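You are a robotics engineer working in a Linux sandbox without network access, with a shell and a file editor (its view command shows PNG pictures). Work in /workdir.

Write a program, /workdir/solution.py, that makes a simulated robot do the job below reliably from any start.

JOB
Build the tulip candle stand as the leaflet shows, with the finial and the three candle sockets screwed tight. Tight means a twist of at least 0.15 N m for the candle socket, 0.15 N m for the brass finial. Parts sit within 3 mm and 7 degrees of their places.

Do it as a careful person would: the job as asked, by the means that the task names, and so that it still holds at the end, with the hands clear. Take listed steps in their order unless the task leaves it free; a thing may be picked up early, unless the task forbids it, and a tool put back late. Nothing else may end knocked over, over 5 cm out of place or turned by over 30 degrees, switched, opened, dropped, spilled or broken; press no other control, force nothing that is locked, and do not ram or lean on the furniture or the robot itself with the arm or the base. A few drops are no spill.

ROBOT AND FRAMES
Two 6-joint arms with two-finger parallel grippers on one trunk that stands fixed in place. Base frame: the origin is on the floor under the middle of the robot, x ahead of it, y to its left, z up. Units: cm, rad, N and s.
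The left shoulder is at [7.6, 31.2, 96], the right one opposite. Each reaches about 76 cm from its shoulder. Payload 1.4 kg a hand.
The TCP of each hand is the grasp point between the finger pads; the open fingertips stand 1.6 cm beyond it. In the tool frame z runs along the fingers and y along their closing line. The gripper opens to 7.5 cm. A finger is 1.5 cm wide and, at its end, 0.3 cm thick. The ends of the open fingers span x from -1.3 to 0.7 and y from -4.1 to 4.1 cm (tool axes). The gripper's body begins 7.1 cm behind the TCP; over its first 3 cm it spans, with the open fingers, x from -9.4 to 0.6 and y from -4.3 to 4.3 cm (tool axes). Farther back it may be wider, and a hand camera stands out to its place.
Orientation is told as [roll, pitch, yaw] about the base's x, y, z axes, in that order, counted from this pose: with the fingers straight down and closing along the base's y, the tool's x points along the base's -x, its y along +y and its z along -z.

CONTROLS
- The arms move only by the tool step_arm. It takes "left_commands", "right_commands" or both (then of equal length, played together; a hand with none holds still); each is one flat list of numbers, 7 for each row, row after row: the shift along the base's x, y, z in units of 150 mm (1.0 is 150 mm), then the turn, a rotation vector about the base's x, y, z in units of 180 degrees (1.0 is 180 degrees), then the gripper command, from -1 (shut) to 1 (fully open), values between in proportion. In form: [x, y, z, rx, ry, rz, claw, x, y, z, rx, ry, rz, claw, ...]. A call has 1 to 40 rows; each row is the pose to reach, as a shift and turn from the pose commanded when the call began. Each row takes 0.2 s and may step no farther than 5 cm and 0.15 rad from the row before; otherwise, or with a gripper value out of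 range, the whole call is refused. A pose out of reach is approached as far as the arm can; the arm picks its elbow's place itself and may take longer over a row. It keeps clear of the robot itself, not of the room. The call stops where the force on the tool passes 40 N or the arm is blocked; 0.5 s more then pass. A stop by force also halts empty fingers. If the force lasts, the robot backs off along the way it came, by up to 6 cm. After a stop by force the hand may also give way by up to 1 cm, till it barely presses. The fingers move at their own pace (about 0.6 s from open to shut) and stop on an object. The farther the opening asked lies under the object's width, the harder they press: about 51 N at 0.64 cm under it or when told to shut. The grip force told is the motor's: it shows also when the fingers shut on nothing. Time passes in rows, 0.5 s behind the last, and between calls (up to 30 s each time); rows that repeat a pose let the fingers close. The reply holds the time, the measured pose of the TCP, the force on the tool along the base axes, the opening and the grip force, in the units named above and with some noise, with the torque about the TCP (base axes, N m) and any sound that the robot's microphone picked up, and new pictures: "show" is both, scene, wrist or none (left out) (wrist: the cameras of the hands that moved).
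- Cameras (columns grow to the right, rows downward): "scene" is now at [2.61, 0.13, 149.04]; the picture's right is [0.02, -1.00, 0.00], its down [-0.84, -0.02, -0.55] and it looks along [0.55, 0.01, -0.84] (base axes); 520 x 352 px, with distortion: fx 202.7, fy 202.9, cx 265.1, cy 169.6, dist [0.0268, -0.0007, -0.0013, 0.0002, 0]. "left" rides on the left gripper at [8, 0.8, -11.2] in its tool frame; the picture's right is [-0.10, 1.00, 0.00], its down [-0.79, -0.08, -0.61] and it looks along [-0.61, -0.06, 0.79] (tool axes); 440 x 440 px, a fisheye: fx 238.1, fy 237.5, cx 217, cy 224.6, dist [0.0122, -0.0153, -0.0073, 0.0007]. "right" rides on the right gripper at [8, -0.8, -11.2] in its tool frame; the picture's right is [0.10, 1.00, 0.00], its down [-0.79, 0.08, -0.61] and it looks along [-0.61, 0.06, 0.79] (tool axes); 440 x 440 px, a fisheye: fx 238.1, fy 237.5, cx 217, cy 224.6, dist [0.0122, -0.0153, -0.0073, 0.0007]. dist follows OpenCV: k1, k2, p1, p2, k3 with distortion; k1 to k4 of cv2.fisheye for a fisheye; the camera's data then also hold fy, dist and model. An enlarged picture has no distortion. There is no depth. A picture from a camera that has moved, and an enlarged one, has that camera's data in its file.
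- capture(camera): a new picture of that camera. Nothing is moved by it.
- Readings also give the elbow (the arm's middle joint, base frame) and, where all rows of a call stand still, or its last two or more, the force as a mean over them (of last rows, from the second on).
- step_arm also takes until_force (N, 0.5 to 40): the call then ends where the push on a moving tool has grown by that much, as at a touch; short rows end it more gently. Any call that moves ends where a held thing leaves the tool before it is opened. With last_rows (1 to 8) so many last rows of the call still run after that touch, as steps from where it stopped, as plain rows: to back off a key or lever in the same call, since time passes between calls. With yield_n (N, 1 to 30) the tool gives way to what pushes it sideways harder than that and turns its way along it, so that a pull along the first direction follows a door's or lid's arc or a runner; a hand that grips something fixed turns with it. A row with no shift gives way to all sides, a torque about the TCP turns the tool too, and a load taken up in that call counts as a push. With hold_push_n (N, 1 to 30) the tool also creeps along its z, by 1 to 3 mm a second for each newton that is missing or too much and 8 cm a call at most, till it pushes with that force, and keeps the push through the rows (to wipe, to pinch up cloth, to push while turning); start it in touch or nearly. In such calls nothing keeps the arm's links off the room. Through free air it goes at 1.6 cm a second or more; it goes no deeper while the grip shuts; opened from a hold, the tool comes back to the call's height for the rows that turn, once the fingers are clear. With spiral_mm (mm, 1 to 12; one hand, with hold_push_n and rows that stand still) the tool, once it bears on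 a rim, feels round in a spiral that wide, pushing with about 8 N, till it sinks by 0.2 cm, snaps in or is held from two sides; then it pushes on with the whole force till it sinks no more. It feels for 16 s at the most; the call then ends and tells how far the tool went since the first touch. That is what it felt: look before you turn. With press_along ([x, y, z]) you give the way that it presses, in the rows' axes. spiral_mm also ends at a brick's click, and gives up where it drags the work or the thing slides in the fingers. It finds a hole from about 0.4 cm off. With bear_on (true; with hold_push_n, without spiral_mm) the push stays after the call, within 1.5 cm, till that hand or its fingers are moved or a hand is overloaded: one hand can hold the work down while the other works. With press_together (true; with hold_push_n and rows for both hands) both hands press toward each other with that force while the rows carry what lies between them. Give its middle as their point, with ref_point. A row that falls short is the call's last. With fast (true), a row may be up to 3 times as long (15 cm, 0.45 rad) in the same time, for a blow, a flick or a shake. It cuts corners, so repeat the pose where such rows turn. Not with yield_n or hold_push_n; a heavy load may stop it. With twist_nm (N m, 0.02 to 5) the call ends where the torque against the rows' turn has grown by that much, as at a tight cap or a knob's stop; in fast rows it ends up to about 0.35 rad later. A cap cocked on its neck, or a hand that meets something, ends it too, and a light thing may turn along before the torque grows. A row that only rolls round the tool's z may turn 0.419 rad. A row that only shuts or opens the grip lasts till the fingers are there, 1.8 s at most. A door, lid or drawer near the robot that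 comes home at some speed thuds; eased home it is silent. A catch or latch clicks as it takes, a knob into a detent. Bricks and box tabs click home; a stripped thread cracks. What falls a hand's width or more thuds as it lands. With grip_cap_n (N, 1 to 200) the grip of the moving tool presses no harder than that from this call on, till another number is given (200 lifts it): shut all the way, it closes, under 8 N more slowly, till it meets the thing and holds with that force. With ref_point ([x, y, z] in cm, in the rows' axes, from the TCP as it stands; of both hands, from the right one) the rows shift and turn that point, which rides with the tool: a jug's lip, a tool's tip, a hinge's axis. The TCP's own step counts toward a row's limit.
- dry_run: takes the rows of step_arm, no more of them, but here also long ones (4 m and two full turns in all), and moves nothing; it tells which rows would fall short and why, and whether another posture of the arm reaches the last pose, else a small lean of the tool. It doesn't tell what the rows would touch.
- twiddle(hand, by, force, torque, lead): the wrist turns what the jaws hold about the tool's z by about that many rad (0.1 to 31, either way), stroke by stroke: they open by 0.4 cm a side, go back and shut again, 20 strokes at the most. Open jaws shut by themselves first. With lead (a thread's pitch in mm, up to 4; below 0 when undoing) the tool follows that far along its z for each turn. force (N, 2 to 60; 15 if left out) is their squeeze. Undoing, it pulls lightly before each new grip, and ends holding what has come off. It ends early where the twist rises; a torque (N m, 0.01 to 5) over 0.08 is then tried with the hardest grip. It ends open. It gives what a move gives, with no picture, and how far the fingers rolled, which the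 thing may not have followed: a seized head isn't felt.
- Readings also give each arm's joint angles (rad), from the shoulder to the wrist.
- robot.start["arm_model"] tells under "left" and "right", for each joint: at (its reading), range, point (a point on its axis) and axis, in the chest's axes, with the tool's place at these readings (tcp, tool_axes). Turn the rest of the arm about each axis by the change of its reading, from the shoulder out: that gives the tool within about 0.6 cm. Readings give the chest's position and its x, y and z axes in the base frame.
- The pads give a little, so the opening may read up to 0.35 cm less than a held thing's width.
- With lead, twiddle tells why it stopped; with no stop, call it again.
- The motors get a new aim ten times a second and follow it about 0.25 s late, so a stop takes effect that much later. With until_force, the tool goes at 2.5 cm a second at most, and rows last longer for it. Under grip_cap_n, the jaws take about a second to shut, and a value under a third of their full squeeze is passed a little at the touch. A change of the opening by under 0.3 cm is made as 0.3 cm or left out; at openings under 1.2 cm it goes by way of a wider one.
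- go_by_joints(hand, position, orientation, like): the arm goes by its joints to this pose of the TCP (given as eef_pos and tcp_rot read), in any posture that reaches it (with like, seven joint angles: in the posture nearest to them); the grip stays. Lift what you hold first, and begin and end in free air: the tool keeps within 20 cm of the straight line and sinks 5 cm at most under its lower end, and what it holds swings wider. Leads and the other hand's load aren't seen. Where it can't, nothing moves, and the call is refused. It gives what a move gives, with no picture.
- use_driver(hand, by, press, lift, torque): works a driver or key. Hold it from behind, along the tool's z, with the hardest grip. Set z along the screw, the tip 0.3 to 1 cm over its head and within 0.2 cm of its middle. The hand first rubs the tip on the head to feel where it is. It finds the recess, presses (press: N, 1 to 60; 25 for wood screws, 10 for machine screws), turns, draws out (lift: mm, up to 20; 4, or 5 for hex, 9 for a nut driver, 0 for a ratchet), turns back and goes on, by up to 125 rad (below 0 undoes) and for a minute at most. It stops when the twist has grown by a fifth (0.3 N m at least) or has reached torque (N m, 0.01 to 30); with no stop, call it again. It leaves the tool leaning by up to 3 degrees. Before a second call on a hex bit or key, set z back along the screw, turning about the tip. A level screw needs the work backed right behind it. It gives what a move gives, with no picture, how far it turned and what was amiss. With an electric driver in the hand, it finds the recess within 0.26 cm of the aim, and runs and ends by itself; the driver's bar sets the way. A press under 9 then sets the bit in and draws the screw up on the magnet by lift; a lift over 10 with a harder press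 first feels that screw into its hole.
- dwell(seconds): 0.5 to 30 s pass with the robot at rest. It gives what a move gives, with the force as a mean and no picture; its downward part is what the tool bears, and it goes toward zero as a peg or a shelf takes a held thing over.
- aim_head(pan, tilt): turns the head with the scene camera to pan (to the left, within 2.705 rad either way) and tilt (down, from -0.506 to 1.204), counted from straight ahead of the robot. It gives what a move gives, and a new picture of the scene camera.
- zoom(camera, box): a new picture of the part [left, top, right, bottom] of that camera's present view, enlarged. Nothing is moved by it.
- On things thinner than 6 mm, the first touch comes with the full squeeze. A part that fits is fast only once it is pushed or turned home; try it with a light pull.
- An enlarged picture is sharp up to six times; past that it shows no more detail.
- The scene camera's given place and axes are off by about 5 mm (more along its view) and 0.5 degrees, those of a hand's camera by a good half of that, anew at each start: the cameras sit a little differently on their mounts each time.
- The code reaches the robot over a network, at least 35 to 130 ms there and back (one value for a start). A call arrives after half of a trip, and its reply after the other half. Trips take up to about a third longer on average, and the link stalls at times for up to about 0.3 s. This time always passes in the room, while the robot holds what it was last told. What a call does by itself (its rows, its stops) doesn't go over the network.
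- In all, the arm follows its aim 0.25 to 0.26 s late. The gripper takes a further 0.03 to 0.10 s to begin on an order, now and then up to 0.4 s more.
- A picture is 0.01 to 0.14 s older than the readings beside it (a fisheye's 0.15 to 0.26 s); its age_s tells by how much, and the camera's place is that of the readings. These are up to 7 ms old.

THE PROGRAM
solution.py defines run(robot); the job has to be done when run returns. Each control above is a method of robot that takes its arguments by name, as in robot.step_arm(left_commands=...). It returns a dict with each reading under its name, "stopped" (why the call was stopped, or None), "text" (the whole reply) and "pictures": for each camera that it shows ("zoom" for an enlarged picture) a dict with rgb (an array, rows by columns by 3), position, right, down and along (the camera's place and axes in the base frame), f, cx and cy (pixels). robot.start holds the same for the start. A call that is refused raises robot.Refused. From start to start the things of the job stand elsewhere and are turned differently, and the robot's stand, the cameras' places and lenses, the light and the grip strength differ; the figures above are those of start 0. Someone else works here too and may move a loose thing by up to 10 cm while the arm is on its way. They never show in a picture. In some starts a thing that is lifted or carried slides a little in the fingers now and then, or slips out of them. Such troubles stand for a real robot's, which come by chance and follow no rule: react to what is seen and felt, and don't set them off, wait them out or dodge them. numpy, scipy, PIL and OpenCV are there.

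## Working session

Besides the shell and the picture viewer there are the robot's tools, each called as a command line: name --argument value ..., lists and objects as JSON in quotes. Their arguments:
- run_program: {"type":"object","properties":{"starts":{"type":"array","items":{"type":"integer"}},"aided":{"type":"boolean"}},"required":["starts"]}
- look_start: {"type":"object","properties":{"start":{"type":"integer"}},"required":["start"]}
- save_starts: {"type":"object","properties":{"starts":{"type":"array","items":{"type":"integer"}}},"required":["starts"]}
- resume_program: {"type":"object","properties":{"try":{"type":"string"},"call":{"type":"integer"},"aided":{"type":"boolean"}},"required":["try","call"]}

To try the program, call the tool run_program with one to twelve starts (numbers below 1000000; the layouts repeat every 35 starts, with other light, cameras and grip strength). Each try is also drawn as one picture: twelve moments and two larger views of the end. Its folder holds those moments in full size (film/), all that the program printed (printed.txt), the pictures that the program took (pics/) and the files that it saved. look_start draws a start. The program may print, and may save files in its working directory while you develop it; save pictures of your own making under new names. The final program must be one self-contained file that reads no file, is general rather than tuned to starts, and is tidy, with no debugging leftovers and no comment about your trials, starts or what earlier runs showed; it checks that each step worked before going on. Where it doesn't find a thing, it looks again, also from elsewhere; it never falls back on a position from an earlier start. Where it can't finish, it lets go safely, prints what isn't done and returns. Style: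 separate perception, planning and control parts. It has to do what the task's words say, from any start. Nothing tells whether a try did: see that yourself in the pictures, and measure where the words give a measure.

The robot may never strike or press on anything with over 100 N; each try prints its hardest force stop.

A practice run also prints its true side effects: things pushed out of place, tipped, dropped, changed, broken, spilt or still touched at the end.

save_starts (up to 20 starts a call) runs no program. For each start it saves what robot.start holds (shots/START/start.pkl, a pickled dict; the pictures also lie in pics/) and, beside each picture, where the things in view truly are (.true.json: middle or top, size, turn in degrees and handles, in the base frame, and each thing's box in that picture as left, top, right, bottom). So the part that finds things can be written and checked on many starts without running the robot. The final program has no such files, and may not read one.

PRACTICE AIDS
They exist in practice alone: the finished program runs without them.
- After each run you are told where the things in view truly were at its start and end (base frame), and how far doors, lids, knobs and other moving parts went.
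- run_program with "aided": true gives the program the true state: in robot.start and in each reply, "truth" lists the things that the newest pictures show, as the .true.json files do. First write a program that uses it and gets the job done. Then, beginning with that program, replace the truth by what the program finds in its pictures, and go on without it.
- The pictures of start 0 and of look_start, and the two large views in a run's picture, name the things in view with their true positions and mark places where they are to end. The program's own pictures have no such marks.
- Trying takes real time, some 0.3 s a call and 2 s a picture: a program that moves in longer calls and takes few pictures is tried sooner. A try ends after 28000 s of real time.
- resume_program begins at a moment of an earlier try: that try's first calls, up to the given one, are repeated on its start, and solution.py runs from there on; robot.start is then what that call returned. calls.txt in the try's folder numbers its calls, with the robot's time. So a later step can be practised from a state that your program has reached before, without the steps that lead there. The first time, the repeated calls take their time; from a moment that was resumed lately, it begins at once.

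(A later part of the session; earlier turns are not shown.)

```bash
cd /workdir; cat src/10_geom.py src/20_shape.py src/25_parts.py
```

```text
import math
from functools import cached_property
from itertools import combinations

import cv2
import numpy as np
from scipy.linalg import block_diag
from scipy.spatial import ConvexHull
from scipy.spatial.transform import Rotation


class Trouble(Exception):
    """A step did not go as it should."""


class Stop(Trouble):
    """The robot ended a move early, for the reason given."""


# =====================================================================================
# Geometry (centimetres and radians; a pose is a 4 x 4 matrix)
# =====================================================================================

X, Y, Z = np.eye(3)
DEG = math.pi / 180
FINGERS_DOWN = np.diag([-1.0, 1.0, -1.0])


def unit(v):
    v = np.asarray(v, float)
    return v / np.maximum(np.linalg.norm(v, axis=-1, keepdims=True), 1e-12)


def rot(vector):
    return cv2.Rodrigues(np.array(vector, float))[0]


def rotvec(matrix):
    return Rotation.from_matrix(matrix).as_rotvec()


def square_up(matrix):
    left, _, right = np.linalg.svd(matrix)
    return left @ right


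def pose(position=(0, 0, 0), axes=None):
    out = np.eye(4)
    out[:3, 3] = position
    if axes is not None:
        out[:3, :3] = axes
    return out


def upright(position, yaw=0.0):
    return pose(position, rot(Z * yaw))


def inv(a):
    return pose(-a[:3, :3].T @ a[:3, 3], a[:3, :3].T)


def apply(a, points):
    return np.asarray(points, float) @ a[:3, :3].T + a[:3, 3]


def shifted(a, shift):
    return pose(a[:3, 3] + shift, a[:3, :3])


def nudged(a, twist):
    """The pose shifted by twist[:3] and turned about its own origin by twist[3:]."""
    return pose(a[:3, 3] + twist[:3], rot(twist[3:]) @ a[:3, :3])


def difference(a, b):
    """The twist that nudges b into a."""
    return np.r_[a[:3, 3] - b[:3, 3], rotvec(a[:3, :3] @ b[:3, :3].T)]


def between(a, b, share):
    return nudged(a, share * difference(b, a))


def lever(arm):
    """Carries a twist about one point over to a point that lies arm away from it."""
    out = np.eye(6)
    out[:3, 3:] = [[0, arm[2], -arm[1]], [-arm[2], 0, arm[0]], [arm[1], -arm[0], 0]]
    return out


def both(axes):
    """Turns the two halves of a twist."""
    out = np.zeros((6, 6))
    out[:3, :3] = out[3:, 3:] = axes
    return out


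def turned_about(a, point, angle):
    """The pose turned about the vertical through a point."""
    return upright(point, angle) @ pose(-np.asarray(point)) @ a


def turn_between(a, b):
    """The shortest rotation that takes direction a to direction b."""
    axis = np.cross(a, b)
    return rot(unit(axis) * math.atan2(np.linalg.norm(axis), np.dot(a, b)))


def heading(azimuth):
    return np.array([math.cos(azimuth), math.sin(azimuth), 0.0])


def azimuth_of(v):
    return math.atan2(v[1], v[0])


def wrap(angle, period=2 * math.pi):
    return (angle + period / 2) % period - period / 2


def ramp(values, low, high):
    return np.clip((values - low) / (high - low), 0, 1)


def lean_of(a):
    return math.acos(min(1.0, max(-1.0, a[2, 2])))


def pointing(azimuth, tilt):
    """Tool axes with the closing line level and the fingers tilted from straight down toward an azimuth."""
    return rot(Z * azimuth) @ rot(-Y * tilt) @ FINGERS_DOWN


def attitude(tool):
    """The azimuth and the tilt in which a tool is pointing."""
    return azimuth_of(tool[:3, 1]) - math.pi / 2, math.pi - lean_of(tool)


def eased(count):
    t = np.arange(1, count + 1) / count
    return t * t * (3 - 2 * t)


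def line(start, goal, stride=1.5):
    """Tool poses, one a row, along a straight way that begins and ends gently."""
    twist = difference(goal, start)
    count = math.ceil(1.5 * max(np.linalg.norm(twist[:3]) / stride, np.linalg.norm(twist[3:]) / 0.08) + 0.5)
    return [nudged(start, share * twist) for share in eased(count)]


# =====================================================================================
# Perception: shapes, with the edges that they show and the sight lines that they block
# =====================================================================================

class Shape:
    """A rigid body made of turned surfaces and convex blocks."""

    def __init__(self, spacing=0.15, error=0.03):
        self.spacing, self.error = spacing, error
        self.cones = []
        self.blocks = []
        self.creases = []
        self.flanks = []
        self.reach, self.packed = 0.0, None

    def lathe(self, profile, at=None, smooth=(), silent=(), colour=0):
        """A surface turned about z from (radius, height) points, with the material on their left.

        Corners listed in smooth show an edge only as an outline; faces listed in silent show none.
        """
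        at = np.eye(4) if at is None else at
        profile = np.asarray(profile, float)
        self.reach = max(self.reach, np.linalg.norm(at[:3, 3]) + np.linalg.norm(profile, axis=1).max())
        step = unit(np.diff(profile, axis=0))
        normals = np.c_[step[:, 1], -step[:, 0]]
        for i, ((r0, z0), (r1, z1)) in enumerate(zip(profile[:-1], profile[1:])):
            self.cones.append(np.r_[at[:3, 3], at[:3, 2], r0, z0, r1, z1])
            if abs(z1 - z0) > 0.1 and normals[i, 0] > 0 and i not in silent:
                count = max(1, round(math.hypot(r1 - r0, z1 - z0) / self.spacing))
                for t in (np.arange(count) + 0.5) / count:
                    self.flanks.append(np.r_[at[:3, 3], at[:3, 2], r0 + t * (r1 - r0), z0 + t * (z1 - z0),
                                             normals[i], colour])
        for i in range(1, len(profile) - 1):
            radius, height = profile[i]
            if radius < 0.05 or (i in silent and i - 1 in silent):
                continue
            count = max(12, round(2 * math.pi * radius / self.spacing))
            angle = np.arange(count) * 2 * math.pi / count
            out = np.outer(np.cos(angle), at[:3, 0]) + np.outer(np.sin(angle), at[:3, 1])
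            up = at[:3, 2]
            self.creases.append(np.c_[at[:3, 3] + radius * out + height * up, np.cross(up, out),
                                      normals[i - 1, 0] * out + normals[i - 1, 1] * up,
                                      normals[i, 0] * out + normals[i, 1] * up,
                                      np.full(count, i not in smooth), np.full(count, colour)])
        return self

    def tube(self, path, radius):
        """A bent rod through the given points."""
        path = np.asarray(path, float)
        for a, b in zip(path[:-1], path[1:]):
            self.lathe([(radius, 0), (radius, np.linalg.norm(b - a))], pose(a, turn_between(Z, unit(b - a))))
        return self

    def block(self, corners, at=None, edges=True, colour=0):
        """A convex block from its corners."""
        corners = np.asarray(corners, float) if at is None else apply(at, corners)
        self.reach = max(self.reach, np.linalg.norm(corners, axis=1).max())
        planes = ConvexHull(corners).equations
        _, first = np.unique(np.round(planes, 4) + 0.0, axis=0, return_index=True)
        planes = planes[np.sort(first)]
        self.blocks.append(planes)
        if edges:
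            on = np.abs(corners @ planes[:, :3].T + planes[:, 3]) < 1e-3
            for i in range(len(corners)):
                for j in range(i):
                    faces = np.flatnonzero(on[i] & on[j])
                    if len(faces) == 2:
                        self.edge(corners[i], corners[j], *planes[faces, :3], colour=colour)
        return self

    def box(self, x, y, z, at=None, edges=True, colour=0):
        return self.block([(a, b, c) for a in x for b in y for c in z], at, edges, colour)

    def edge(self, a, b, normal_a, normal_b, colour=0, crease=True):
        """A straight edge between two faces; unless it is a crease it shows only as an outline."""
        count = max(1, round(np.linalg.norm(b - a) / self.spacing))
        t = (np.arange(count) + 0.5) / count
        self.creases.append(np.c_[a + np.outer(t, b - a),
                                  np.tile(np.r_[unit(b - a), normal_a, normal_b, crease, colour], (count, 1))])
        return self

    def pack(self):
        if self.packed is None:
            most = max([len(b) for b in self.blocks], default=1)
            blocks = np.array([np.vstack([b] + [b[:1]] * (most - len(b))) for b in self.blocks]).reshape(-1, most, 4)
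            creases = np.vstack(self.creases) if self.creases else np.zeros((0, 14))
            self.packed = np.array(self.cones).reshape(-1, 10), blocks, creases, np.array(self.flanks).reshape(-1, 11)
        return self.packed

    def edges(self, eye):
        """Edge points as seen from eye: place, tangent, outward normal, is outline, can show, colour."""
        _, _, creases, flanks = self.pack()
        view = unit(eye - creases[:, :3])
        facing_a, facing_b = (np.sum(view * creases[:, k:k + 3], axis=1) for k in (6, 9))
        outline = facing_a * facing_b < 0
        shows = outline | ((creases[:, 12] > 0) & (facing_a > 0) & (facing_b > 0))
        parts = [(creases[:, :3], creases[:, 3:6], unit(creases[:, 6:9] + creases[:, 9:12]), outline, shows,
                  creases[:, 13])]
        origin, axis = flanks[:, :3], flanks[:, 3:6]
        radius, height, n_out, n_up = (flanks[:, k, None] for k in range(6, 10))
        eye_up = np.sum((eye - origin) * axis, axis=1, keepdims=True)
        across = eye - origin - eye_up * axis
        distance = np.maximum(np.linalg.norm(across, axis=1, keepdims=True), 1e-9)
        cosine = (radius - n_up / n_out * (eye_up - height)) / distance
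        exists = np.abs(cosine[:, 0]) < 0.98
        cosine = np.clip(cosine, -1, 1)
        for side in (1, -1):
            out = (cosine * across + side * np.sqrt(1 - cosine ** 2) * np.cross(axis, across)) / distance
            parts.append((origin + radius * out + height * axis, n_out * axis - n_up * out,
                          n_out * out + n_up * axis, exists, exists, flanks[:, 10]))
        return [np.concatenate(column) for column in zip(*parts)]

    def hides(self, eye, points):
        """Which of the points this shape hides from eye."""
        cones, blocks, _, _ = self.pack()
        rays = points - eye
        hidden = np.zeros(len(points), bool)
        nearest = eye + rays * np.clip(-rays @ eye / np.sum(rays * rays, axis=1), 0, 1)[:, None]
        if not np.any(np.linalg.norm(nearest, axis=1) < self.reach):
            return hidden
        with np.errstate(divide='ignore', invalid='ignore'):
            if len(cones):
                offset, axis = eye - cones[:, :3], cones[:, 3:6]
                r0, z0, r1, z1 = cones[:, 6:].T
                eye_up, ray_up = np.sum(offset * axis, axis=1), rays @ axis.T
                aa = np.sum(rays * rays, axis=1)[:, None] - ray_up ** 2
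                ab = rays @ offset.T - ray_up * eye_up
                bb = np.sum(offset * offset, axis=1) - eye_up ** 2
                flat = np.abs(z1 - z0) < 1e-3
                t = (z0 - eye_up) / ray_up
                square = aa * t * t + 2 * ab * t + bb
                hit = flat & (t > 0) & (t < 1) & ((square - r0 ** 2) * (square - r1 ** 2) < 0)
                slope = (r1 - r0) / np.where(flat, 1, z1 - z0)
                base = r0 + slope * (eye_up - z0)
                a, b, c = aa - (slope * ray_up) ** 2, ab - base * slope * ray_up, bb - base ** 2
                root = np.sqrt(b * b - a * c)
                for t in ((root - b) / a, (-root - b) / a):
                    height = eye_up + t * ray_up
                    hit |= ~flat & (t > 0) & (t < 1) & ((height - z0) * (height - z1) < 0)
                hidden |= hit.any(axis=1)
            if len(blocks):
                rate = np.einsum('bfk,nk->nbf', blocks[:, :, :3], rays)
                t = -(blocks[:, :, :3] @ eye + blocks[:, :, 3]) / rate
                enters = np.where(rate < 0, t, 0).max(axis=2)
                leaves = np.where(rate >= 0, t, 1).min(axis=2)
                hidden |= (enters < np.minimum(leaves, 1)).any(axis=1)
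        return hidden


# =====================================================================================
# What the parts look like, where they go and how they are held
# =====================================================================================

POCKET_RADIUS, PLATE_TOP, POCKET_TOP, POST_TOP, STUD_TOP = 1.8, 10.5, 12.5, 13.4, 15.8
CUP_REACH, CUP_TOP, CUP_STUD_TOP, PEG_TOP = 6.6, 3.6, 4.8, 3.1
FOOT_RADIUS, FOOT_HEEL = 6.8, 5.7
TRAY_FLOOR = 0.6
FULL_OPENING = 7.5
THIRD = 2 * math.pi / 3


def foot_shape():
    shape = Shape().lathe([
        (0, 0), (6.8, 0), (6.8, 2.0), (6.2, 2.6), (3.6, 2.6), (3.0, 3.2), (1.1, 4.2), (0.9, 4.95), (1.75, 6.42),
        (0.79, 8.42), (1.39, 9.39), (2.9, 10.18), (2.9, PLATE_TOP), (0.85, PLATE_TOP), (0.85, POST_TOP),
        (0.37, POST_TOP), (0.37, STUD_TOP - 0.08), (0.29, STUD_TOP), (0, STUD_TOP)])
    for k in range(3):
        at = upright((0, 0, 0), k * THIRD)
        shape.box((POCKET_RADIUS - 0.82, POCKET_RADIUS + 0.82), (-0.82, 0.82), (PLATE_TOP + 0.002, POCKET_TOP), at)
        shape.block([(x, y, z) for y in (-0.38, 0.38)
                     for x, z in ((2.3, 9.59), (2.3, 10.49), (6.98, 10.29), (6.98, 10.49))], at)
        shape.box((5.94, 6.98), (-0.484, 0.484), (10.492, 10.88), at)
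    return shape


def branch_shape():
    shape = Shape().box((-0.55, 0.55), (-0.55, 0.55), (1.95, PEG_TOP)).box((-0.5, 0.5), (-0.5, 0.5), (0, 1.948))
    shape.tube([(x, 0, z) for x, z in ((0.55, 2.585), (1.46, 2.585), (2.27, 2.31), (3.19, 1.25), (4.06, 0.81),
                                       (5.45, 0.79), (6.33, 1.27), (6.66, 2.16))], 0.38)
    return shape.lathe([(0, 2.39), (0.48, 2.39), (0.88, 2.59), (0.88, CUP_TOP), (0.27, CUP_TOP),
                        (0.27, CUP_STUD_TOP - 0.08), (0.19, CUP_STUD_TOP), (0, CUP_STUD_TOP)], pose((CUP_REACH, 0, 0)))


def candle_shape():
    return turned([(0, 0), (0.7, 0), (0.7, 5.59), (0.31, 6.2), (0, 6.2)], smooth=(2,))


def turned(profile, smooth=()):
    return Shape().lathe(profile, smooth=smooth)


class Kind:
    """One kind of part.

    bulk lists upright cylinders (x, y, radius, bottom, top) that enclose it. It is gripped on a round side of
    grip_radius that stands grip_at along its x, with the fingertips tip_height above its bottom. stored is its shape
    together with its holder. A search for it begins where its tint shows, taken as the point mark, and must score likeness.
    """

    def __init__(self, name, shape, bulk, weight, grip_radius, tip_height, squeeze, likeness, grip_at=0.0,
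                 count=3, tint='brass', mark=None, stored=None, yaws=(0.0,), screws=False):
        self.name, self.shape, self.bulk, self.weight = name, shape, np.array(bulk, float), weight
        self.count, self.tint, self.stored, self.likeness = count, tint, stored or shape, likeness
        self.rests, self.round, self.screws = [upright((0, 0, 0), yaw) for yaw in yaws], len(yaws) == 1, screws
        self.grip_radius, self.tip_height, self.squeeze, self.grip_at = grip_radius, tip_height, squeeze, grip_at
        self.opening = min(2 * grip_radius + 1.6, FULL_OPENING)
        self.height = self.bulk[:, 4].max()
        self.lift = max(3.5, self.height - tip_height + 0.6)
        back, front = np.min(self.bulk[:, 0] - self.bulk[:, 2]), np.max(self.bulk[:, 0] + self.bulk[:, 2])
        self.middle = np.array([(back + front) / 2, 0, self.height / 2])
        self.size = math.hypot(front - back, self.height) / 2
        self.mark = self.middle if mark is None else np.array(mark, float)
        self.grip_point = np.array([grip_at, 0, tip_height + 0.6])

    def __repr__(self):
        return self.name


FOOT = Kind('foot', foot_shape(),
            [(0, 0, 6.8, 0, 2.6), (0, 0, 2.9, 2.6, POCKET_TOP), (0, 0, 0.85, POCKET_TOP, POST_TOP),
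             (0, 0, 0.4, POST_TOP, STUD_TOP)]
            + [(*(r * heading(k * THIRD))[:2], 0.7, 9.7, 10.9) for k in range(3) for r in (3.6, 5.0, 6.4)],
            weight=17.0, grip_radius=0.48, tip_height=10.0, squeeze=200, likeness=0.28, grip_at=6.46,
            count=1, mark=(0, 0, PLATE_TOP), yaws=np.arange(0, 120, 6) * DEG)
BRANCH = Kind('branch', branch_shape(),
              [(0, 0, 0.8, 0, PEG_TOP), (1.6, 0, 0.7, 1.9, 3.0), (3.0, 0, 0.7, 0.8, 2.3), (4.4, 0, 0.7, 0.4, 1.2),
               (CUP_REACH, 0, 0.9, 0.6, CUP_TOP), (CUP_REACH, 0, 0.3, CUP_TOP, CUP_STUD_TOP)],
              weight=0.8, grip_radius=0.88, tip_height=2.3, squeeze=200, likeness=0.33, grip_at=CUP_REACH,
              mark=(3.3, 0, 1.2), stored=branch_shape().box((-1.0, 1.0), (-1.0, 1.0), (0, 1.8), edges=False),
              yaws=np.arange(0, 360, 10) * DEG)
DISC = Kind('locking disc', turned([(0.42, 0.01), (0.42, 0), (2.59, 0), (2.59, 0.9), (0.42, 1.1), (0.42, 0.01)]),
            [(0, 0, 2.6, 0, 1.1)], weight=0.8, grip_radius=2.59, tip_height=0.15, squeeze=25, likeness=0.55, count=1)
FINIAL = Kind('finial', turned([(0, 0), (1.33, 0), (1.33, 1.8), (0.5, 2.41), (0.78, 3.09), (0.13, 4.3), (0, 4.3)]),
              [(0, 0, 1.35, 0, 2.1), (0, 0, 0.8, 2.1, 4.3)], weight=0.5, grip_radius=1.33, tip_height=0.35, squeeze=32,
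              likeness=0.45, count=1, mark=(0, 0, 1.2), screws=True)
PAN = Kind('wax pan', turned([(0.36, 0.01), (0.36, 0), (2.78, 0), (2.78, 0.96), (2.66, 0.96), (2.66, 0.2), (0.36, 0.2),
                              (0.36, 0.01)]),
           [(0, 0, 2.8, 0, 1.0)], weight=0.3, grip_radius=2.78, tip_height=0.15, squeeze=20, likeness=0.5)
SOCKET = Kind('candle socket', turned([(0, 0), (1.435, 0), (1.435, 2.4), (1.28, 2.7), (0.9, 2.7), (0.75, 2.52), (0.75, 1.2),
                                       (0, 1.2)], smooth=(2, 5)),
              [(0, 0, 1.45, 0, 2.7)], weight=0.5, grip_radius=1.435, tip_height=1.25, squeeze=32, likeness=0.6, screws=True)
CANDLE = Kind('candle', candle_shape(), [(0, 0, 0.7, 0, 6.7)], weight=0.1, grip_radius=0.7, tip_height=2.8, squeeze=12,
              likeness=0.38, tint='wax', stored=candle_shape().lathe([(0, 0), (1.385, 0), (1.385, 1.4), (0.7, 1.4)]))
GLASS = Kind('glass', turned([(1.7, 0.01), (1.7, 0), (1.88, 0), (1.88, 1.68), (1.88, 2.19), (2.76, 4.34), (2.52, 5.66),
                              (2.3, 7.18), (2.82, 9.04), (2.61, 9.04), (2.1, 7.18), (1.7, 0.01)], smooth=(4, 5, 6, 7, 10)),
             [(0, 0, 1.9, 0, 2.5), (0, 0, 2.85, 2.5, 9.05)], weight=0.5, grip_radius=2.8, tip_height=3.6, squeeze=15,
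             likeness=0.3, tint='ruby')
SEARCH_ORDER = FOOT, GLASS, BRANCH, PAN, DISC, SOCKET, FINIAL, CANDLE

# The leaflet's steps: the kind, the kind that carries it, its poses on that, and how far above them it begins to enter.
LEAFLET = [
    (BRANCH, FOOT, [upright(POCKET_RADIUS * heading(k * THIRD) + PLATE_TOP * Z, k * THIRD) for k in range(3)], 2.0),
    (DISC, FOOT, [pose((0, 0, 13.6))], 2.2),
    (FINIAL, FOOT, [pose((0, 0, 14.7))], 1.1),
    (PAN, BRANCH, [pose((CUP_REACH, 0, CUP_TOP))], 1.2),
    (SOCKET, BRANCH, [pose((CUP_REACH, 0, CUP_TOP + 0.22))], 0.98),
    (CANDLE, BRANCH, [pose((CUP_REACH, 0, CUP_TOP + 1.48))], 1.45),
    (GLASS, BRANCH, [pose((CUP_REACH, 0, CUP_TOP + 0.22))], 7.9)]

FINGER_TIP = np.array([0.69, 0.0, 1.45])
FINGER_SECTIONS = np.array([
    [(0.69, 0.0, 1.45), (-0.43, 0.0, 1.44), (-0.43, 0.28, 1.44), (0.69, 0.28, 1.45)],
    [(0.68, 0.02, -0.4), (-2.03, 0.02, -0.4), (-2.03, 0.69, -0.4), (0.68, 0.49, -0.4)],
    [(0.62, 0.11, -3.7), (-4.4, 0.11, -3.7), (-4.4, 0.93, -3.7), (0.62, 1.82, -3.7)],
    [(0.6, 0.2, -7.1), (-9.4, 0.2, -7.1), (-9.4, 1.5, -7.1), (0.6, 2.6, -7.1)]])


def gripper_shape(opening):
    """The two fingers, of which the outlines near the tips are known well, and the body behind them."""
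    shape = Shape(0.15, 0.1)
    for side in (1, -1):
        sections = (FINGER_SECTIONS + (0, opening / 2, 0)) * (1, side, 1)
        for i, (near, far) in enumerate(zip(sections[:-1], sections[1:])):
            shape.block(np.vstack([near, far]), edges=False)
            normals = unit(np.cross(np.roll(far, -1, 0) - near, far - np.roll(near, -1, 0)))
            normals *= np.sign(np.sum(normals * (near - near.mean(axis=0)), axis=1, keepdims=True))
            for j in range(4 if i < 2 else 0):
                shape.edge(near[j], far[j], normals[j - 1], normals[j], crease=False)
                if i == 0:
                    shape.edge(near[j], near[(j + 1) % 4], normals[j], Z, crease=False)
    return shape.box((-9.4, 0.6), (-4.6, 4.6), (-10.1, -6.2), edges=False).box((-7.4, -1.4), (-3, 3), (-20, -10.1), edges=False)
```

```bash
cd /workdir; cat src/30_estimate.py src/35_fit.py
```

```text
# =====================================================================================
# Perception: one joint estimate of where the cameras, the hands and the parts are
# =====================================================================================

def spread(shift, lean, height=None, yaw=None):
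    """Standard deviations of a pose, from centimetres and degrees."""
    return np.array([shift, shift, shift if height is None else height,
                     lean * DEG, lean * DEG, (lean if yaw is None else yaw) * DEG])


class Estimate:
    """A Gaussian over all the small corrections that the frames need."""

    def __init__(self):
        self.mean, self.cov = np.zeros(0), np.zeros((0, 0))

    def add(self, deviations):
        block = slice(len(self.mean), len(self.mean) + len(deviations))
        self.mean = np.r_[self.mean, np.zeros(len(deviations))]
        self.cov = block_diag(self.cov, np.diag(np.square(deviations)))
        return block

    def restart(self, block, deviations, rows=None):
        """Makes a block zero: a new unknown, or one that follows from the others by rows."""
        change = np.eye(len(self.mean))
        change[block] = 0 if rows is None else rows
        self.cov = change @ self.cov @ change.T
        self.mean = self.mean.copy()
        self.mean[block] = 0
        self.loosen(block, deviations)

    def loosen(self, block, deviations):
        self.cov = self.cov.copy()
        self.cov[block, block] += np.diag(np.square(deviations))

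    def save(self):
        return self.mean, self.cov

    def restore(self, saved):
        self.mean, self.cov = saved

    def correct(self, errors, rows, prior=None):
        """One Gauss-Newton step that brings weighted errors, with their slopes, to terms with a prior."""
        mean, cov = prior or self.save()
        information = rows.T @ rows
        pull = information @ (self.mean - mean) - rows.T @ errors
        cov = np.linalg.solve(np.eye(len(mean)) + cov @ information, cov)
        self.cov = (cov + cov.T) / 2
        self.mean = mean + self.cov @ pull


class Anchor:
    """A pose that is taken as given."""

    def __init__(self, estimate, at=None, shape=None):
        self.estimate, self.shape = estimate, shape
        self.at = np.eye(4) if at is None else at

    def slope(self):
        return np.zeros((6, len(self.estimate.mean)))


class Frame:
    """An uncertain pose relative to a parent; with a shape it is a body."""

    def __init__(self, parent, nominal, deviations, shape=None):
        self.estimate, self.parent, self.nominal, self.shape = parent.estimate, parent, nominal, shape
        self.block = self.estimate.add(deviations)

    @property
    def local(self):
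        return nudged(self.nominal, self.estimate.mean[self.block])

    @property
    def at(self):
        return self.parent.at @ self.local

    def slope(self):
        """How the frame's twist, in the base's axes, depends on the estimate."""
        above = self.parent.at
        rows = lever(above[:3, :3] @ self.local[:3, 3]) @ self.parent.slope()
        rows[:, self.block] += both(above[:3, :3])
        return rows

    def seen_from(self, other):
        """The pose in another frame, and its slope in that frame's axes."""
        here, there = self.at, other.at
        return inv(there) @ here, both(there[:3, :3].T) @ (self.slope() - lever(here[:3, 3] - there[:3, 3]) @ other.slope())

    def doubt(self, other):
        """Standard deviations of the pose in another frame."""
        rows = self.seen_from(other)[1]
        return np.sqrt(np.maximum(np.sum(rows @ self.estimate.cov * rows, axis=1), 0))

    def put(self, parent, nominal, deviations):
        """Forgets where the frame was."""
        self.parent, self.nominal = parent, nominal
        self.estimate.restart(self.block, deviations)

    def attach(self, parent, deviations, keep=np.eye(6)):
        """Lets the frame ride on another parent from where it is now; keep maps the doubt that it takes along."""
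        nominal, rows = self.seen_from(parent)
        self.parent, self.nominal = parent, nominal
        self.estimate.restart(self.block, deviations, keep @ rows)

    def loosen(self, deviations):
        self.estimate.loosen(self.block, deviations)

# =====================================================================================
# Perception: pictures, and the fit of shapes to the edges in them
# =====================================================================================

def camera_pose(data):
    return pose(data['position'], square_up(np.array([data['right'], data['down'], data['along']], float).T))


class Lens:
    """How a camera, given as a frame, maps points to pixels."""

    def __init__(self, data, camera):
        self.camera = camera
        self.size = np.array(data['rgb'].shape[1::-1])
        self.focal = np.array([data['f'], data.get('fy', data['f'])], float)
        self.centre = np.array([data['cx'], data['cy']], float)
        self.model, self.dist = data.get('model'), data.get('dist')

    def lens(self, points):
        """Pixels of points given in the camera's axes."""
        if self.model == 'fisheye':
            off = np.maximum(np.hypot(points[:, 0], points[:, 1]), 1e-9)
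            angle = np.arctan2(off, points[:, 2])
            square = np.minimum(angle, 1.2) ** 2
            gain = angle * (1 + sum(k * square ** (i + 1) for i, k in enumerate(self.dist))) / off
            return points[:, :2] * gain[:, None] * self.focal + self.centre
        flat = points[:, :2] / np.maximum(points[:, 2:], 1e-3)
        if self.model is not None:
            k1, k2, p1, p2, k3 = self.dist
            x, y = flat.T
            square = np.minimum(x * x + y * y, 4)
            flat = flat * (1 + square * (k1 + square * (k2 + square * k3)))[:, None] + np.c_[
                2 * p1 * x * y + p2 * (square + 2 * x * x), p1 * (square + 2 * y * y) + 2 * p2 * x * y]
        return flat * self.focal + self.centre

    def project(self, points):
        return self.lens(apply(inv(self.camera.at), np.atleast_2d(points)))

    def slopes(self, points):
        """Pixels of the points, and how they move with the points (n x 2 x 3)."""
        nearby = self.project(np.vstack([points + 1e-3 * e for e in (0, X, Y, Z)])).reshape(4, -1, 2)
        return nearby[0], np.moveaxis(nearby[1:] - nearby[0], 0, 2) * 1e3

    def rays(self, pixels):
        """Directions of sight of pixels."""
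        pixels = np.atleast_2d(pixels)
        flat = (pixels - self.centre) / self.focal

        def direction():
            if self.model != 'fisheye':
                return np.c_[flat, np.ones(len(flat))]
            angle = np.maximum(np.linalg.norm(flat, axis=1, keepdims=True), 1e-9)
            return np.c_[flat * np.sin(angle) / angle, np.cos(angle)]

        for _ in range(6):
            flat = flat + 0.9 * (pixels - self.lens(direction())) / self.focal
        return unit(direction() @ self.camera.at[:3, :3].T)

    def on_level(self, pixels, height):
        """Where the sight lines of pixels meet a level plane."""
        eye, rays = self.camera.at[:3, 3], self.rays(pixels)
        return eye + rays * ((height - eye[2]) / np.minimum(rays[:, 2:], -1e-3))

    def inside(self, pixels, margin=3):
        within = np.all((pixels > margin) & (pixels < self.size - 1 - margin), axis=1)
        if self.model == 'fisheye':
            within &= np.linalg.norm((pixels - self.centre) / self.focal, axis=1) < 1.0
        return within


class Picture(Lens):
    """One picture, with the edges in it."""

    BINS = 8

    def __init__(self, data, camera):
        super().__init__(data, camera)
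        self.rgb = np.ascontiguousarray(data['rgb'])
        tone = cv2.GaussianBlur(np.sqrt(self.rgb.astype(np.float32) + 12), (0, 0), 0.9)
        self.slope = [cv2.Sobel(tone, cv2.CV_32F, *order, ksize=3) / 8 for order in ((1, 0), (0, 1))]
        self.grain = max(0.02, float(np.percentile(np.sqrt(sum(g ** 2 for g in self.slope).sum(axis=2)), 30)))
        self.maps = {}

    @staticmethod
    def sample(image, pixels):
        shape = pixels.shape[:-1]
        flat = pixels.reshape(shape[0], -1, 2).astype(np.float32)
        values = cv2.remap(image, flat, None, cv2.INTER_LINEAR, borderMode=cv2.BORDER_REPLICATE)
        return values.reshape(shape + image.shape[2:])

    @cached_property
    def tints(self):
        """How much each pixel has the colour of each material, with the table's wood as the reference."""
        red, green, blue = cv2.split(np.log(cv2.GaussianBlur(self.rgb.astype(np.float32), (0, 0), 0.7) + 10))
        light = green - np.percentile(green, 92)
        warmth = red - blue
        warmth = warmth - np.percentile(warmth[light > -0.35], 75)
        ruby, pale = ramp(red - green, 0.45, 0.7), ramp(light, -0.9, -0.5)
        tints = {'ruby': ruby, 'brass': ramp(warmth, 0.15, 0.4) * (1 - ruby),
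                 'wax': pale * np.exp(-((warmth + 0.08) / 0.11) ** 2),
                 'tray': ramp(light, -1.3, -1.0) * ramp(-warmth, 0.15, 0.23)}
        return {name: tint.astype(np.float32) for name, tint in tints.items()}

    def salience(self, strength):
        return strength ** 2 / (strength ** 2 + (2.5 * self.grain + 0.08) ** 2)

    def edges_across(self, pixels, normals, reach, keep=5):
        """For each pixel the edges that cross its normal within reach: their offsets and their worth."""
        steps = np.arange(-math.ceil(reach) - 1, math.ceil(reach) + 2)
        tangents = normals[:, ::-1] * (-1, 1)
        grid = (pixels[:, None, None] + steps[None, :, None, None] * normals[:, None, None]
                + np.array([-1.5, 0, 1.5])[None, None, :, None] * tangents[:, None, None])
        gx, gy = (self.sample(g, grid).mean(axis=2) for g in self.slope)
        across = np.linalg.norm(gx * normals[:, None, :1] + gy * normals[:, None, 1:], axis=2)
        along = np.linalg.norm(gx * tangents[:, None, :1] + gy * tangents[:, None, 1:], axis=2)
        before, here, after = across[:, :-2], across[:, 1:-1], across[:, 2:]
        square_on = (here ** 2 / (here ** 2 + along[:, 1:-1] ** 2 + 1e-9)) ** 5
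        worth = self.salience(here) * square_on * (0.6 + 0.4 * here / (across.max(axis=1, keepdims=True) + 1e-9))
        worth = worth * ((here > before) & (here >= after))
        offsets = steps[1:-1] + np.clip(0.5 * (after - before) / np.maximum(2 * here - before - after, 1e-6), -1, 1)
        best = np.argsort(-worth, axis=1)[:, :keep]
        return np.take_along_axis(offsets, best, 1), np.take_along_axis(worth, best, 1)

    def edge_maps(self, slack):
        """For each direction, how much more edge lies within slack pixels than is usual thereabouts."""
        if slack not in self.maps:
            gx, gy = self.slope
            xx, yy, xy = (gx * gx).sum(axis=2), (gy * gy).sum(axis=2), (gx * gy).sum(axis=2)
            size, angle = np.sqrt(xx + yy), 0.5 * np.arctan2(2 * xy, xx - yy)
            ridge = self.salience(size) * (size >= 0.8 * cv2.dilate(size, np.ones((3, 3), np.uint8)))
            maps = []
            for k in range(self.BINS):
                one = (ridge * np.cos(angle - k * math.pi / self.BINS) ** 12).astype(np.float32)
                one = cv2.dilate(one, cv2.getStructuringElement(cv2.MORPH_ELLIPSE, (2 * slack - 1,) * 2))
                one = cv2.GaussianBlur(one, (0, 0), 0.4 + 0.4 * slack)
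                maps.append(one - 0.6 * cv2.blur(one, (10 * slack + 11,) * 2))
            self.maps[slack] = np.array(maps)
        return self.maps[slack]


class Sighting:
    """The edge points of one body that one picture should show."""

    def __init__(self, picture, body, blockers, most=500):
        self.picture, self.body = picture, body
        at, eye = body.at, picture.camera.at[:3, 3]
        points, tangents, outward, outline, shows, colour = body.shape.edges(apply(inv(at), eye))
        index = np.flatnonzero(shows & picture.inside(picture.project(apply(at, points))))
        self.wanted, self.framed = np.count_nonzero(shows), len(index)
        spacing = body.shape.spacing * max(1.0, len(index) / (2 * most))
        if len(index) > 2 * most:
            index = index[np.linspace(0, len(index) - 1, 2 * most).astype(int)]
        lifted = apply(at, points + 0.03 * outward)
        for other in dict.fromkeys([body, *blockers]):
            back = inv(other.at)
            index = index[~other.shape.hides(apply(back, eye), apply(back, lifted[index]))]
        pixels, slope = picture.slopes(apply(at, points[index]))
        along = np.einsum('nij,nj->ni', slope, tangents[index] @ at[:3, :3].T)
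        normals = unit(along)[:, ::-1] * (-1, 1)
        outward = np.einsum('nij,nj->ni', slope, outward[index] @ at[:3, :3].T)
        self.normals = normals * np.where(np.sum(normals * outward, axis=1, keepdims=True) < 0, -1, 1)
        self.points, self.pixels = points[index], pixels
        self.outline, self.colour = outline[index], colour[index]
        self.weights = np.where(self.outline, 1.0, 0.6) * np.minimum(np.linalg.norm(along, axis=1) * spacing / 3, 1)
        self.scale = float(np.median(np.linalg.norm(slope, axis=2))) if len(index) else 1.0
        self.offsets = self.worth = None

    def __len__(self):
        return len(self.points)

    def search(self, reach):
        self.offsets, self.worth = self.picture.edges_across(self.pixels, self.normals, reach)

    def misses(self, pixels, tolerance):
        """How far the likeliest edge lies from each point, and how much it counts."""
        gaps = self.offsets - np.sum((pixels - self.pixels) * self.normals, axis=1, keepdims=True)
        likely = self.worth / (1 + (gaps / tolerance) ** 2) ** 2
        best = np.argmax(likely, axis=1)[:, None]
        return np.take_along_axis(gaps, best, 1)[:, 0], np.take_along_axis(likely, best, 1)[:, 0]

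    def support(self, tolerance=2.5):
        """The share of the expected edges that the picture does show."""
        if len(self) < 6:
            return 0.0
        self.search(2 * tolerance)
        return float(np.sum(self.misses(self.pixels, tolerance)[1] * self.weights) / np.sum(self.weights))

    def edge_scores(self, pixels, slack):
        """For each of some sets of pixels that the points might take, how much edge of the right direction lies there."""
        picture = self.picture
        x, y = np.moveaxis(np.clip(np.round(pixels), 0, picture.size - 1).astype(int), 2, 0)
        bins = np.round(np.arctan2(*self.normals.T[::-1]) / math.pi * picture.BINS).astype(int) % picture.BINS
        return picture.edge_maps(slack)[bins, y, x] @ self.weights / self.weights.sum()

    def contrast(self, tint, shifts):
        """How much more of a tint lies just inside the outline than just outside, for each shift in pixels."""
        pixels, step = self.pixels[self.outline] + shifts[:, None], 2 * self.normals[self.outline]
        tint = self.picture.tints[tint]
        return np.mean(Picture.sample(tint, pixels - step) - Picture.sample(tint, pixels + step), axis=1)

    def motion(self):
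        """Present pixels of the points, their slopes by the body's twist, and that twist's by the estimate."""
        body, camera = self.body.at, self.picture.camera.at
        points = apply(body, self.points)
        pixels, slope = self.picture.slopes(points)
        by_twist = np.concatenate([slope, np.cross((points - body[:3, 3])[:, None], slope)], 2)
        return pixels, by_twist, self.body.slope() - lever(body[:3, 3] - camera[:3, 3]) @ self.picture.camera.slope()

    def doubt(self):
        """By how many pixels the points are uncertain."""
        _, by_twist, rows = self.motion()
        cov = rows @ self.body.estimate.cov @ rows.T
        return math.sqrt(max(0.0, np.mean(np.sum(by_twist @ cov * by_twist, axis=(1, 2)))))


class Fit:
    """Corrects the estimate until the bodies' edges lie on those in the pictures."""

    def __init__(self, estimate, pictures, bodies, blockers):
        self.estimate, self.pictures, self.bodies, self.blockers = estimate, pictures, bodies, blockers
        self.prior = estimate.save()

    def sighting(self, picture, body, most=400):
        return Sighting(picture, body, self.blockers, most)

    def undo(self):
        self.estimate.restore(self.prior)

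    @staticmethod
    def condensed(errors, by_twist, rows):
        """The same least-squares term in six rows."""
        basis, triangle = np.linalg.qr(by_twist)
        return basis.T @ errors, triangle @ rows

    def step(self, terms, prior):
        if terms:
            errors, rows = zip(*terms)
            self.estimate.correct(np.concatenate(errors), np.vstack(rows), prior)

    def refine(self, tolerances=(5, 3, 2, 1.5), views=None, prior=None):
        views = views or [(picture, body) for picture in self.pictures for body in self.bodies]
        for tolerance in tolerances:
            sightings = [s for s in (self.sighting(*view) for view in views) if len(s) >= 6]
            views = [(s.picture, s.body) for s in sightings]
            for s in sightings:
                s.search(2 * tolerance + 1)
            for _ in range(3):
                terms = []
                for s in sightings:
                    pixels, by_twist, rows = s.motion()
                    gaps, likely = s.misses(pixels, tolerance)
                    share = min(1.0, 100 / np.sum(s.weights))
                    noise = math.hypot(0.5 * tolerance, s.body.shape.error * s.scale)
                    weight = np.sqrt(likely * s.weights * share) / noise
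                    across = np.einsum('ni,nij->nj', s.normals, by_twist)
                    terms.append(self.condensed(-gaps * weight, across * weight[:, None], rows))
                self.step(terms, prior or self.prior)
        return self

    def slide(self, picture, bodies, reach, turns=(0.0,), scales=(1.0,)):
        """Finds where in the picture, within reach pixels, the bodies' edges fit best, and moves them there."""
        sightings = [s for s in (self.sighting(picture, body, 200) for body in bodies) if len(s) >= 6]
        if not sightings:
            return self
        pixels = np.vstack([s.pixels for s in sightings])
        normals = np.vstack([s.normals for s in sightings])
        weights = np.concatenate([s.weights for s in sightings])
        middle, best = pixels.mean(axis=0), (-np.inf, None)
        slack = 2 if np.ptp(pixels, axis=0).max() < 220 else 3
        span = int(reach) // slack * slack
        margin = span + 40
        maps = np.pad(picture.edge_maps(slack), ((0, 0), (margin, margin), (margin, margin)))
        steps = np.arange(-span, span + 1, slack)
        nearness = 1 - 0.15 * np.add.outer(steps ** 2, steps ** 2) / max(span, 1) ** 2
        for turn in turns:
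            bins = np.round((np.arctan2(normals[:, 1], normals[:, 0]) + turn) / math.pi * picture.BINS).astype(int)
            for scale in scales:
                matrix = scale * rot(Z * turn)[:2, :2]
                moved = np.clip(np.round((pixels - middle) @ matrix.T + middle), -39, picture.size + 38)
                total = 0
                for (x, y), k, weight in zip(moved.astype(int) + margin, bins % picture.BINS, weights):
                    total = total + weight * maps[k, y - span:y + span + 1:slack, x - span:x + span + 1:slack]
                total = total * nearness
                row, column = np.unravel_index(np.argmax(total), total.shape)
                if total[row, column] > best[0]:
                    best = total[row, column], (matrix, np.array([steps[column], steps[row]]))
        matrix, shift = best[1]
        before = self.estimate.save()
        for _ in range(3):
            terms = []
            for s in sightings:
                now, by_twist, rows = s.motion()
                weight = math.sqrt(3 / len(pixels)) / slack
                errors = now - ((s.pixels - middle) @ matrix.T + middle + shift)
                terms.append(self.condensed(errors.ravel() * weight, by_twist.reshape(-1, 6) * weight, rows))
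            self.step(terms, before)
        return self

    def seek(self, picture, bodies):
        """Finds bodies, all together, in a picture in which they are too uncertain to be refined at once."""
        sightings = [s for s in (self.sighting(picture, body, 150) for body in bodies) if len(s) >= 12]
        doubt = np.median([s.doubt() for s in sightings]) if sightings else 0
        if doubt > 2:
            bodies, pixels = [s.body for s in sightings], np.vstack([s.pixels for s in sightings])
            warp = min(0.03, 0.5 * doubt / np.sqrt(np.sum(pixels.var(axis=0))))
            wide = doubt > 10
            self.slide(picture, bodies, min(3 * doubt + 4, 150), (0, -warp, warp) if wide else (0.0,),
                       (1, 1 - 1.5 * warp, 1 + 1.5 * warp) if wide else (1.0,))
            self.refine((5, 3), [(picture, body) for body in bodies], self.estimate.save())

    def run(self, groups):
        """Finds group after group of bodies in each picture, then fits them all together."""
        for picture in self.pictures:
            for group in groups:
                self.seek(picture, group)
        return self.refine()

    def promising(self, body, twists, count=5):
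        """Those few of many twists of a body, from where it was expected, that put its edges nearest to edges in the pictures."""
        local = nudged(body.nominal, self.prior[0][body.block])
        scores, places = np.zeros(len(twists)), []
        for picture in self.pictures:
            sighting = self.sighting(picture, body, 60)
            turned = np.einsum('nij,mj->nmi', Rotation.from_rotvec(twists[:, 3:]).as_matrix(), sighting.points @ local[:3, :3].T)
            points = apply(body.parent.at, turned + (local[:3, 3] + twists[:, :3])[:, None])
            if len(sighting):
                pixels = picture.project(points.reshape(-1, 3)).reshape(len(twists), -1, 2)
                scores += sighting.edge_scores(pixels, 3) * sighting.weights.sum()
                places.append(points)
        chosen = []
        while places and len(chosen) < count and np.isfinite(scores).any():
            chosen.append(np.argmax(scores))
            scores[np.linalg.norm(places[0] - places[0][chosen[-1]], axis=2).max(axis=1) < 0.35] = -np.inf
        return twists[chosen]

    def retry(self, body, twists):
        """Fits again from other starting poses of a body, and keeps what the pictures bear out best."""
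        best = self.support([body]) + 0.03, self.estimate.save()
        views = [(picture, body) for picture in self.pictures]
        mean, cov = self.estimate.save()
        for twist in twists:
            start, wide, prior = mean.copy(), cov.copy(), self.prior[1].copy()
            start[body.block] = self.prior[0][body.block] + twist
            prior[body.block, body.block] += np.outer(twist, twist)
            wide[body.block, body.block] += prior[body.block, body.block]
            self.estimate.restore((start, wide))
            self.refine((8, 5, 3), views, (start, wide))
            if self.support([body]) > best[0] - 0.05:
                self.refine((3, 2, 1.5), prior=(self.prior[0], prior))
                best = max(best, (self.support([body]), self.estimate.save()), key=lambda option: option[0])
        self.estimate.restore(best[1])
        return self

    def support(self, bodies, pictures=None):
        """The share of some bodies' expected edges that the pictures show."""
        sightings = [self.sighting(picture, body) for picture in pictures or self.pictures for body in bodies]
        return sum(s.support() * len(s) for s in sightings) / max(sum(len(s) for s in sightings), 1)
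```

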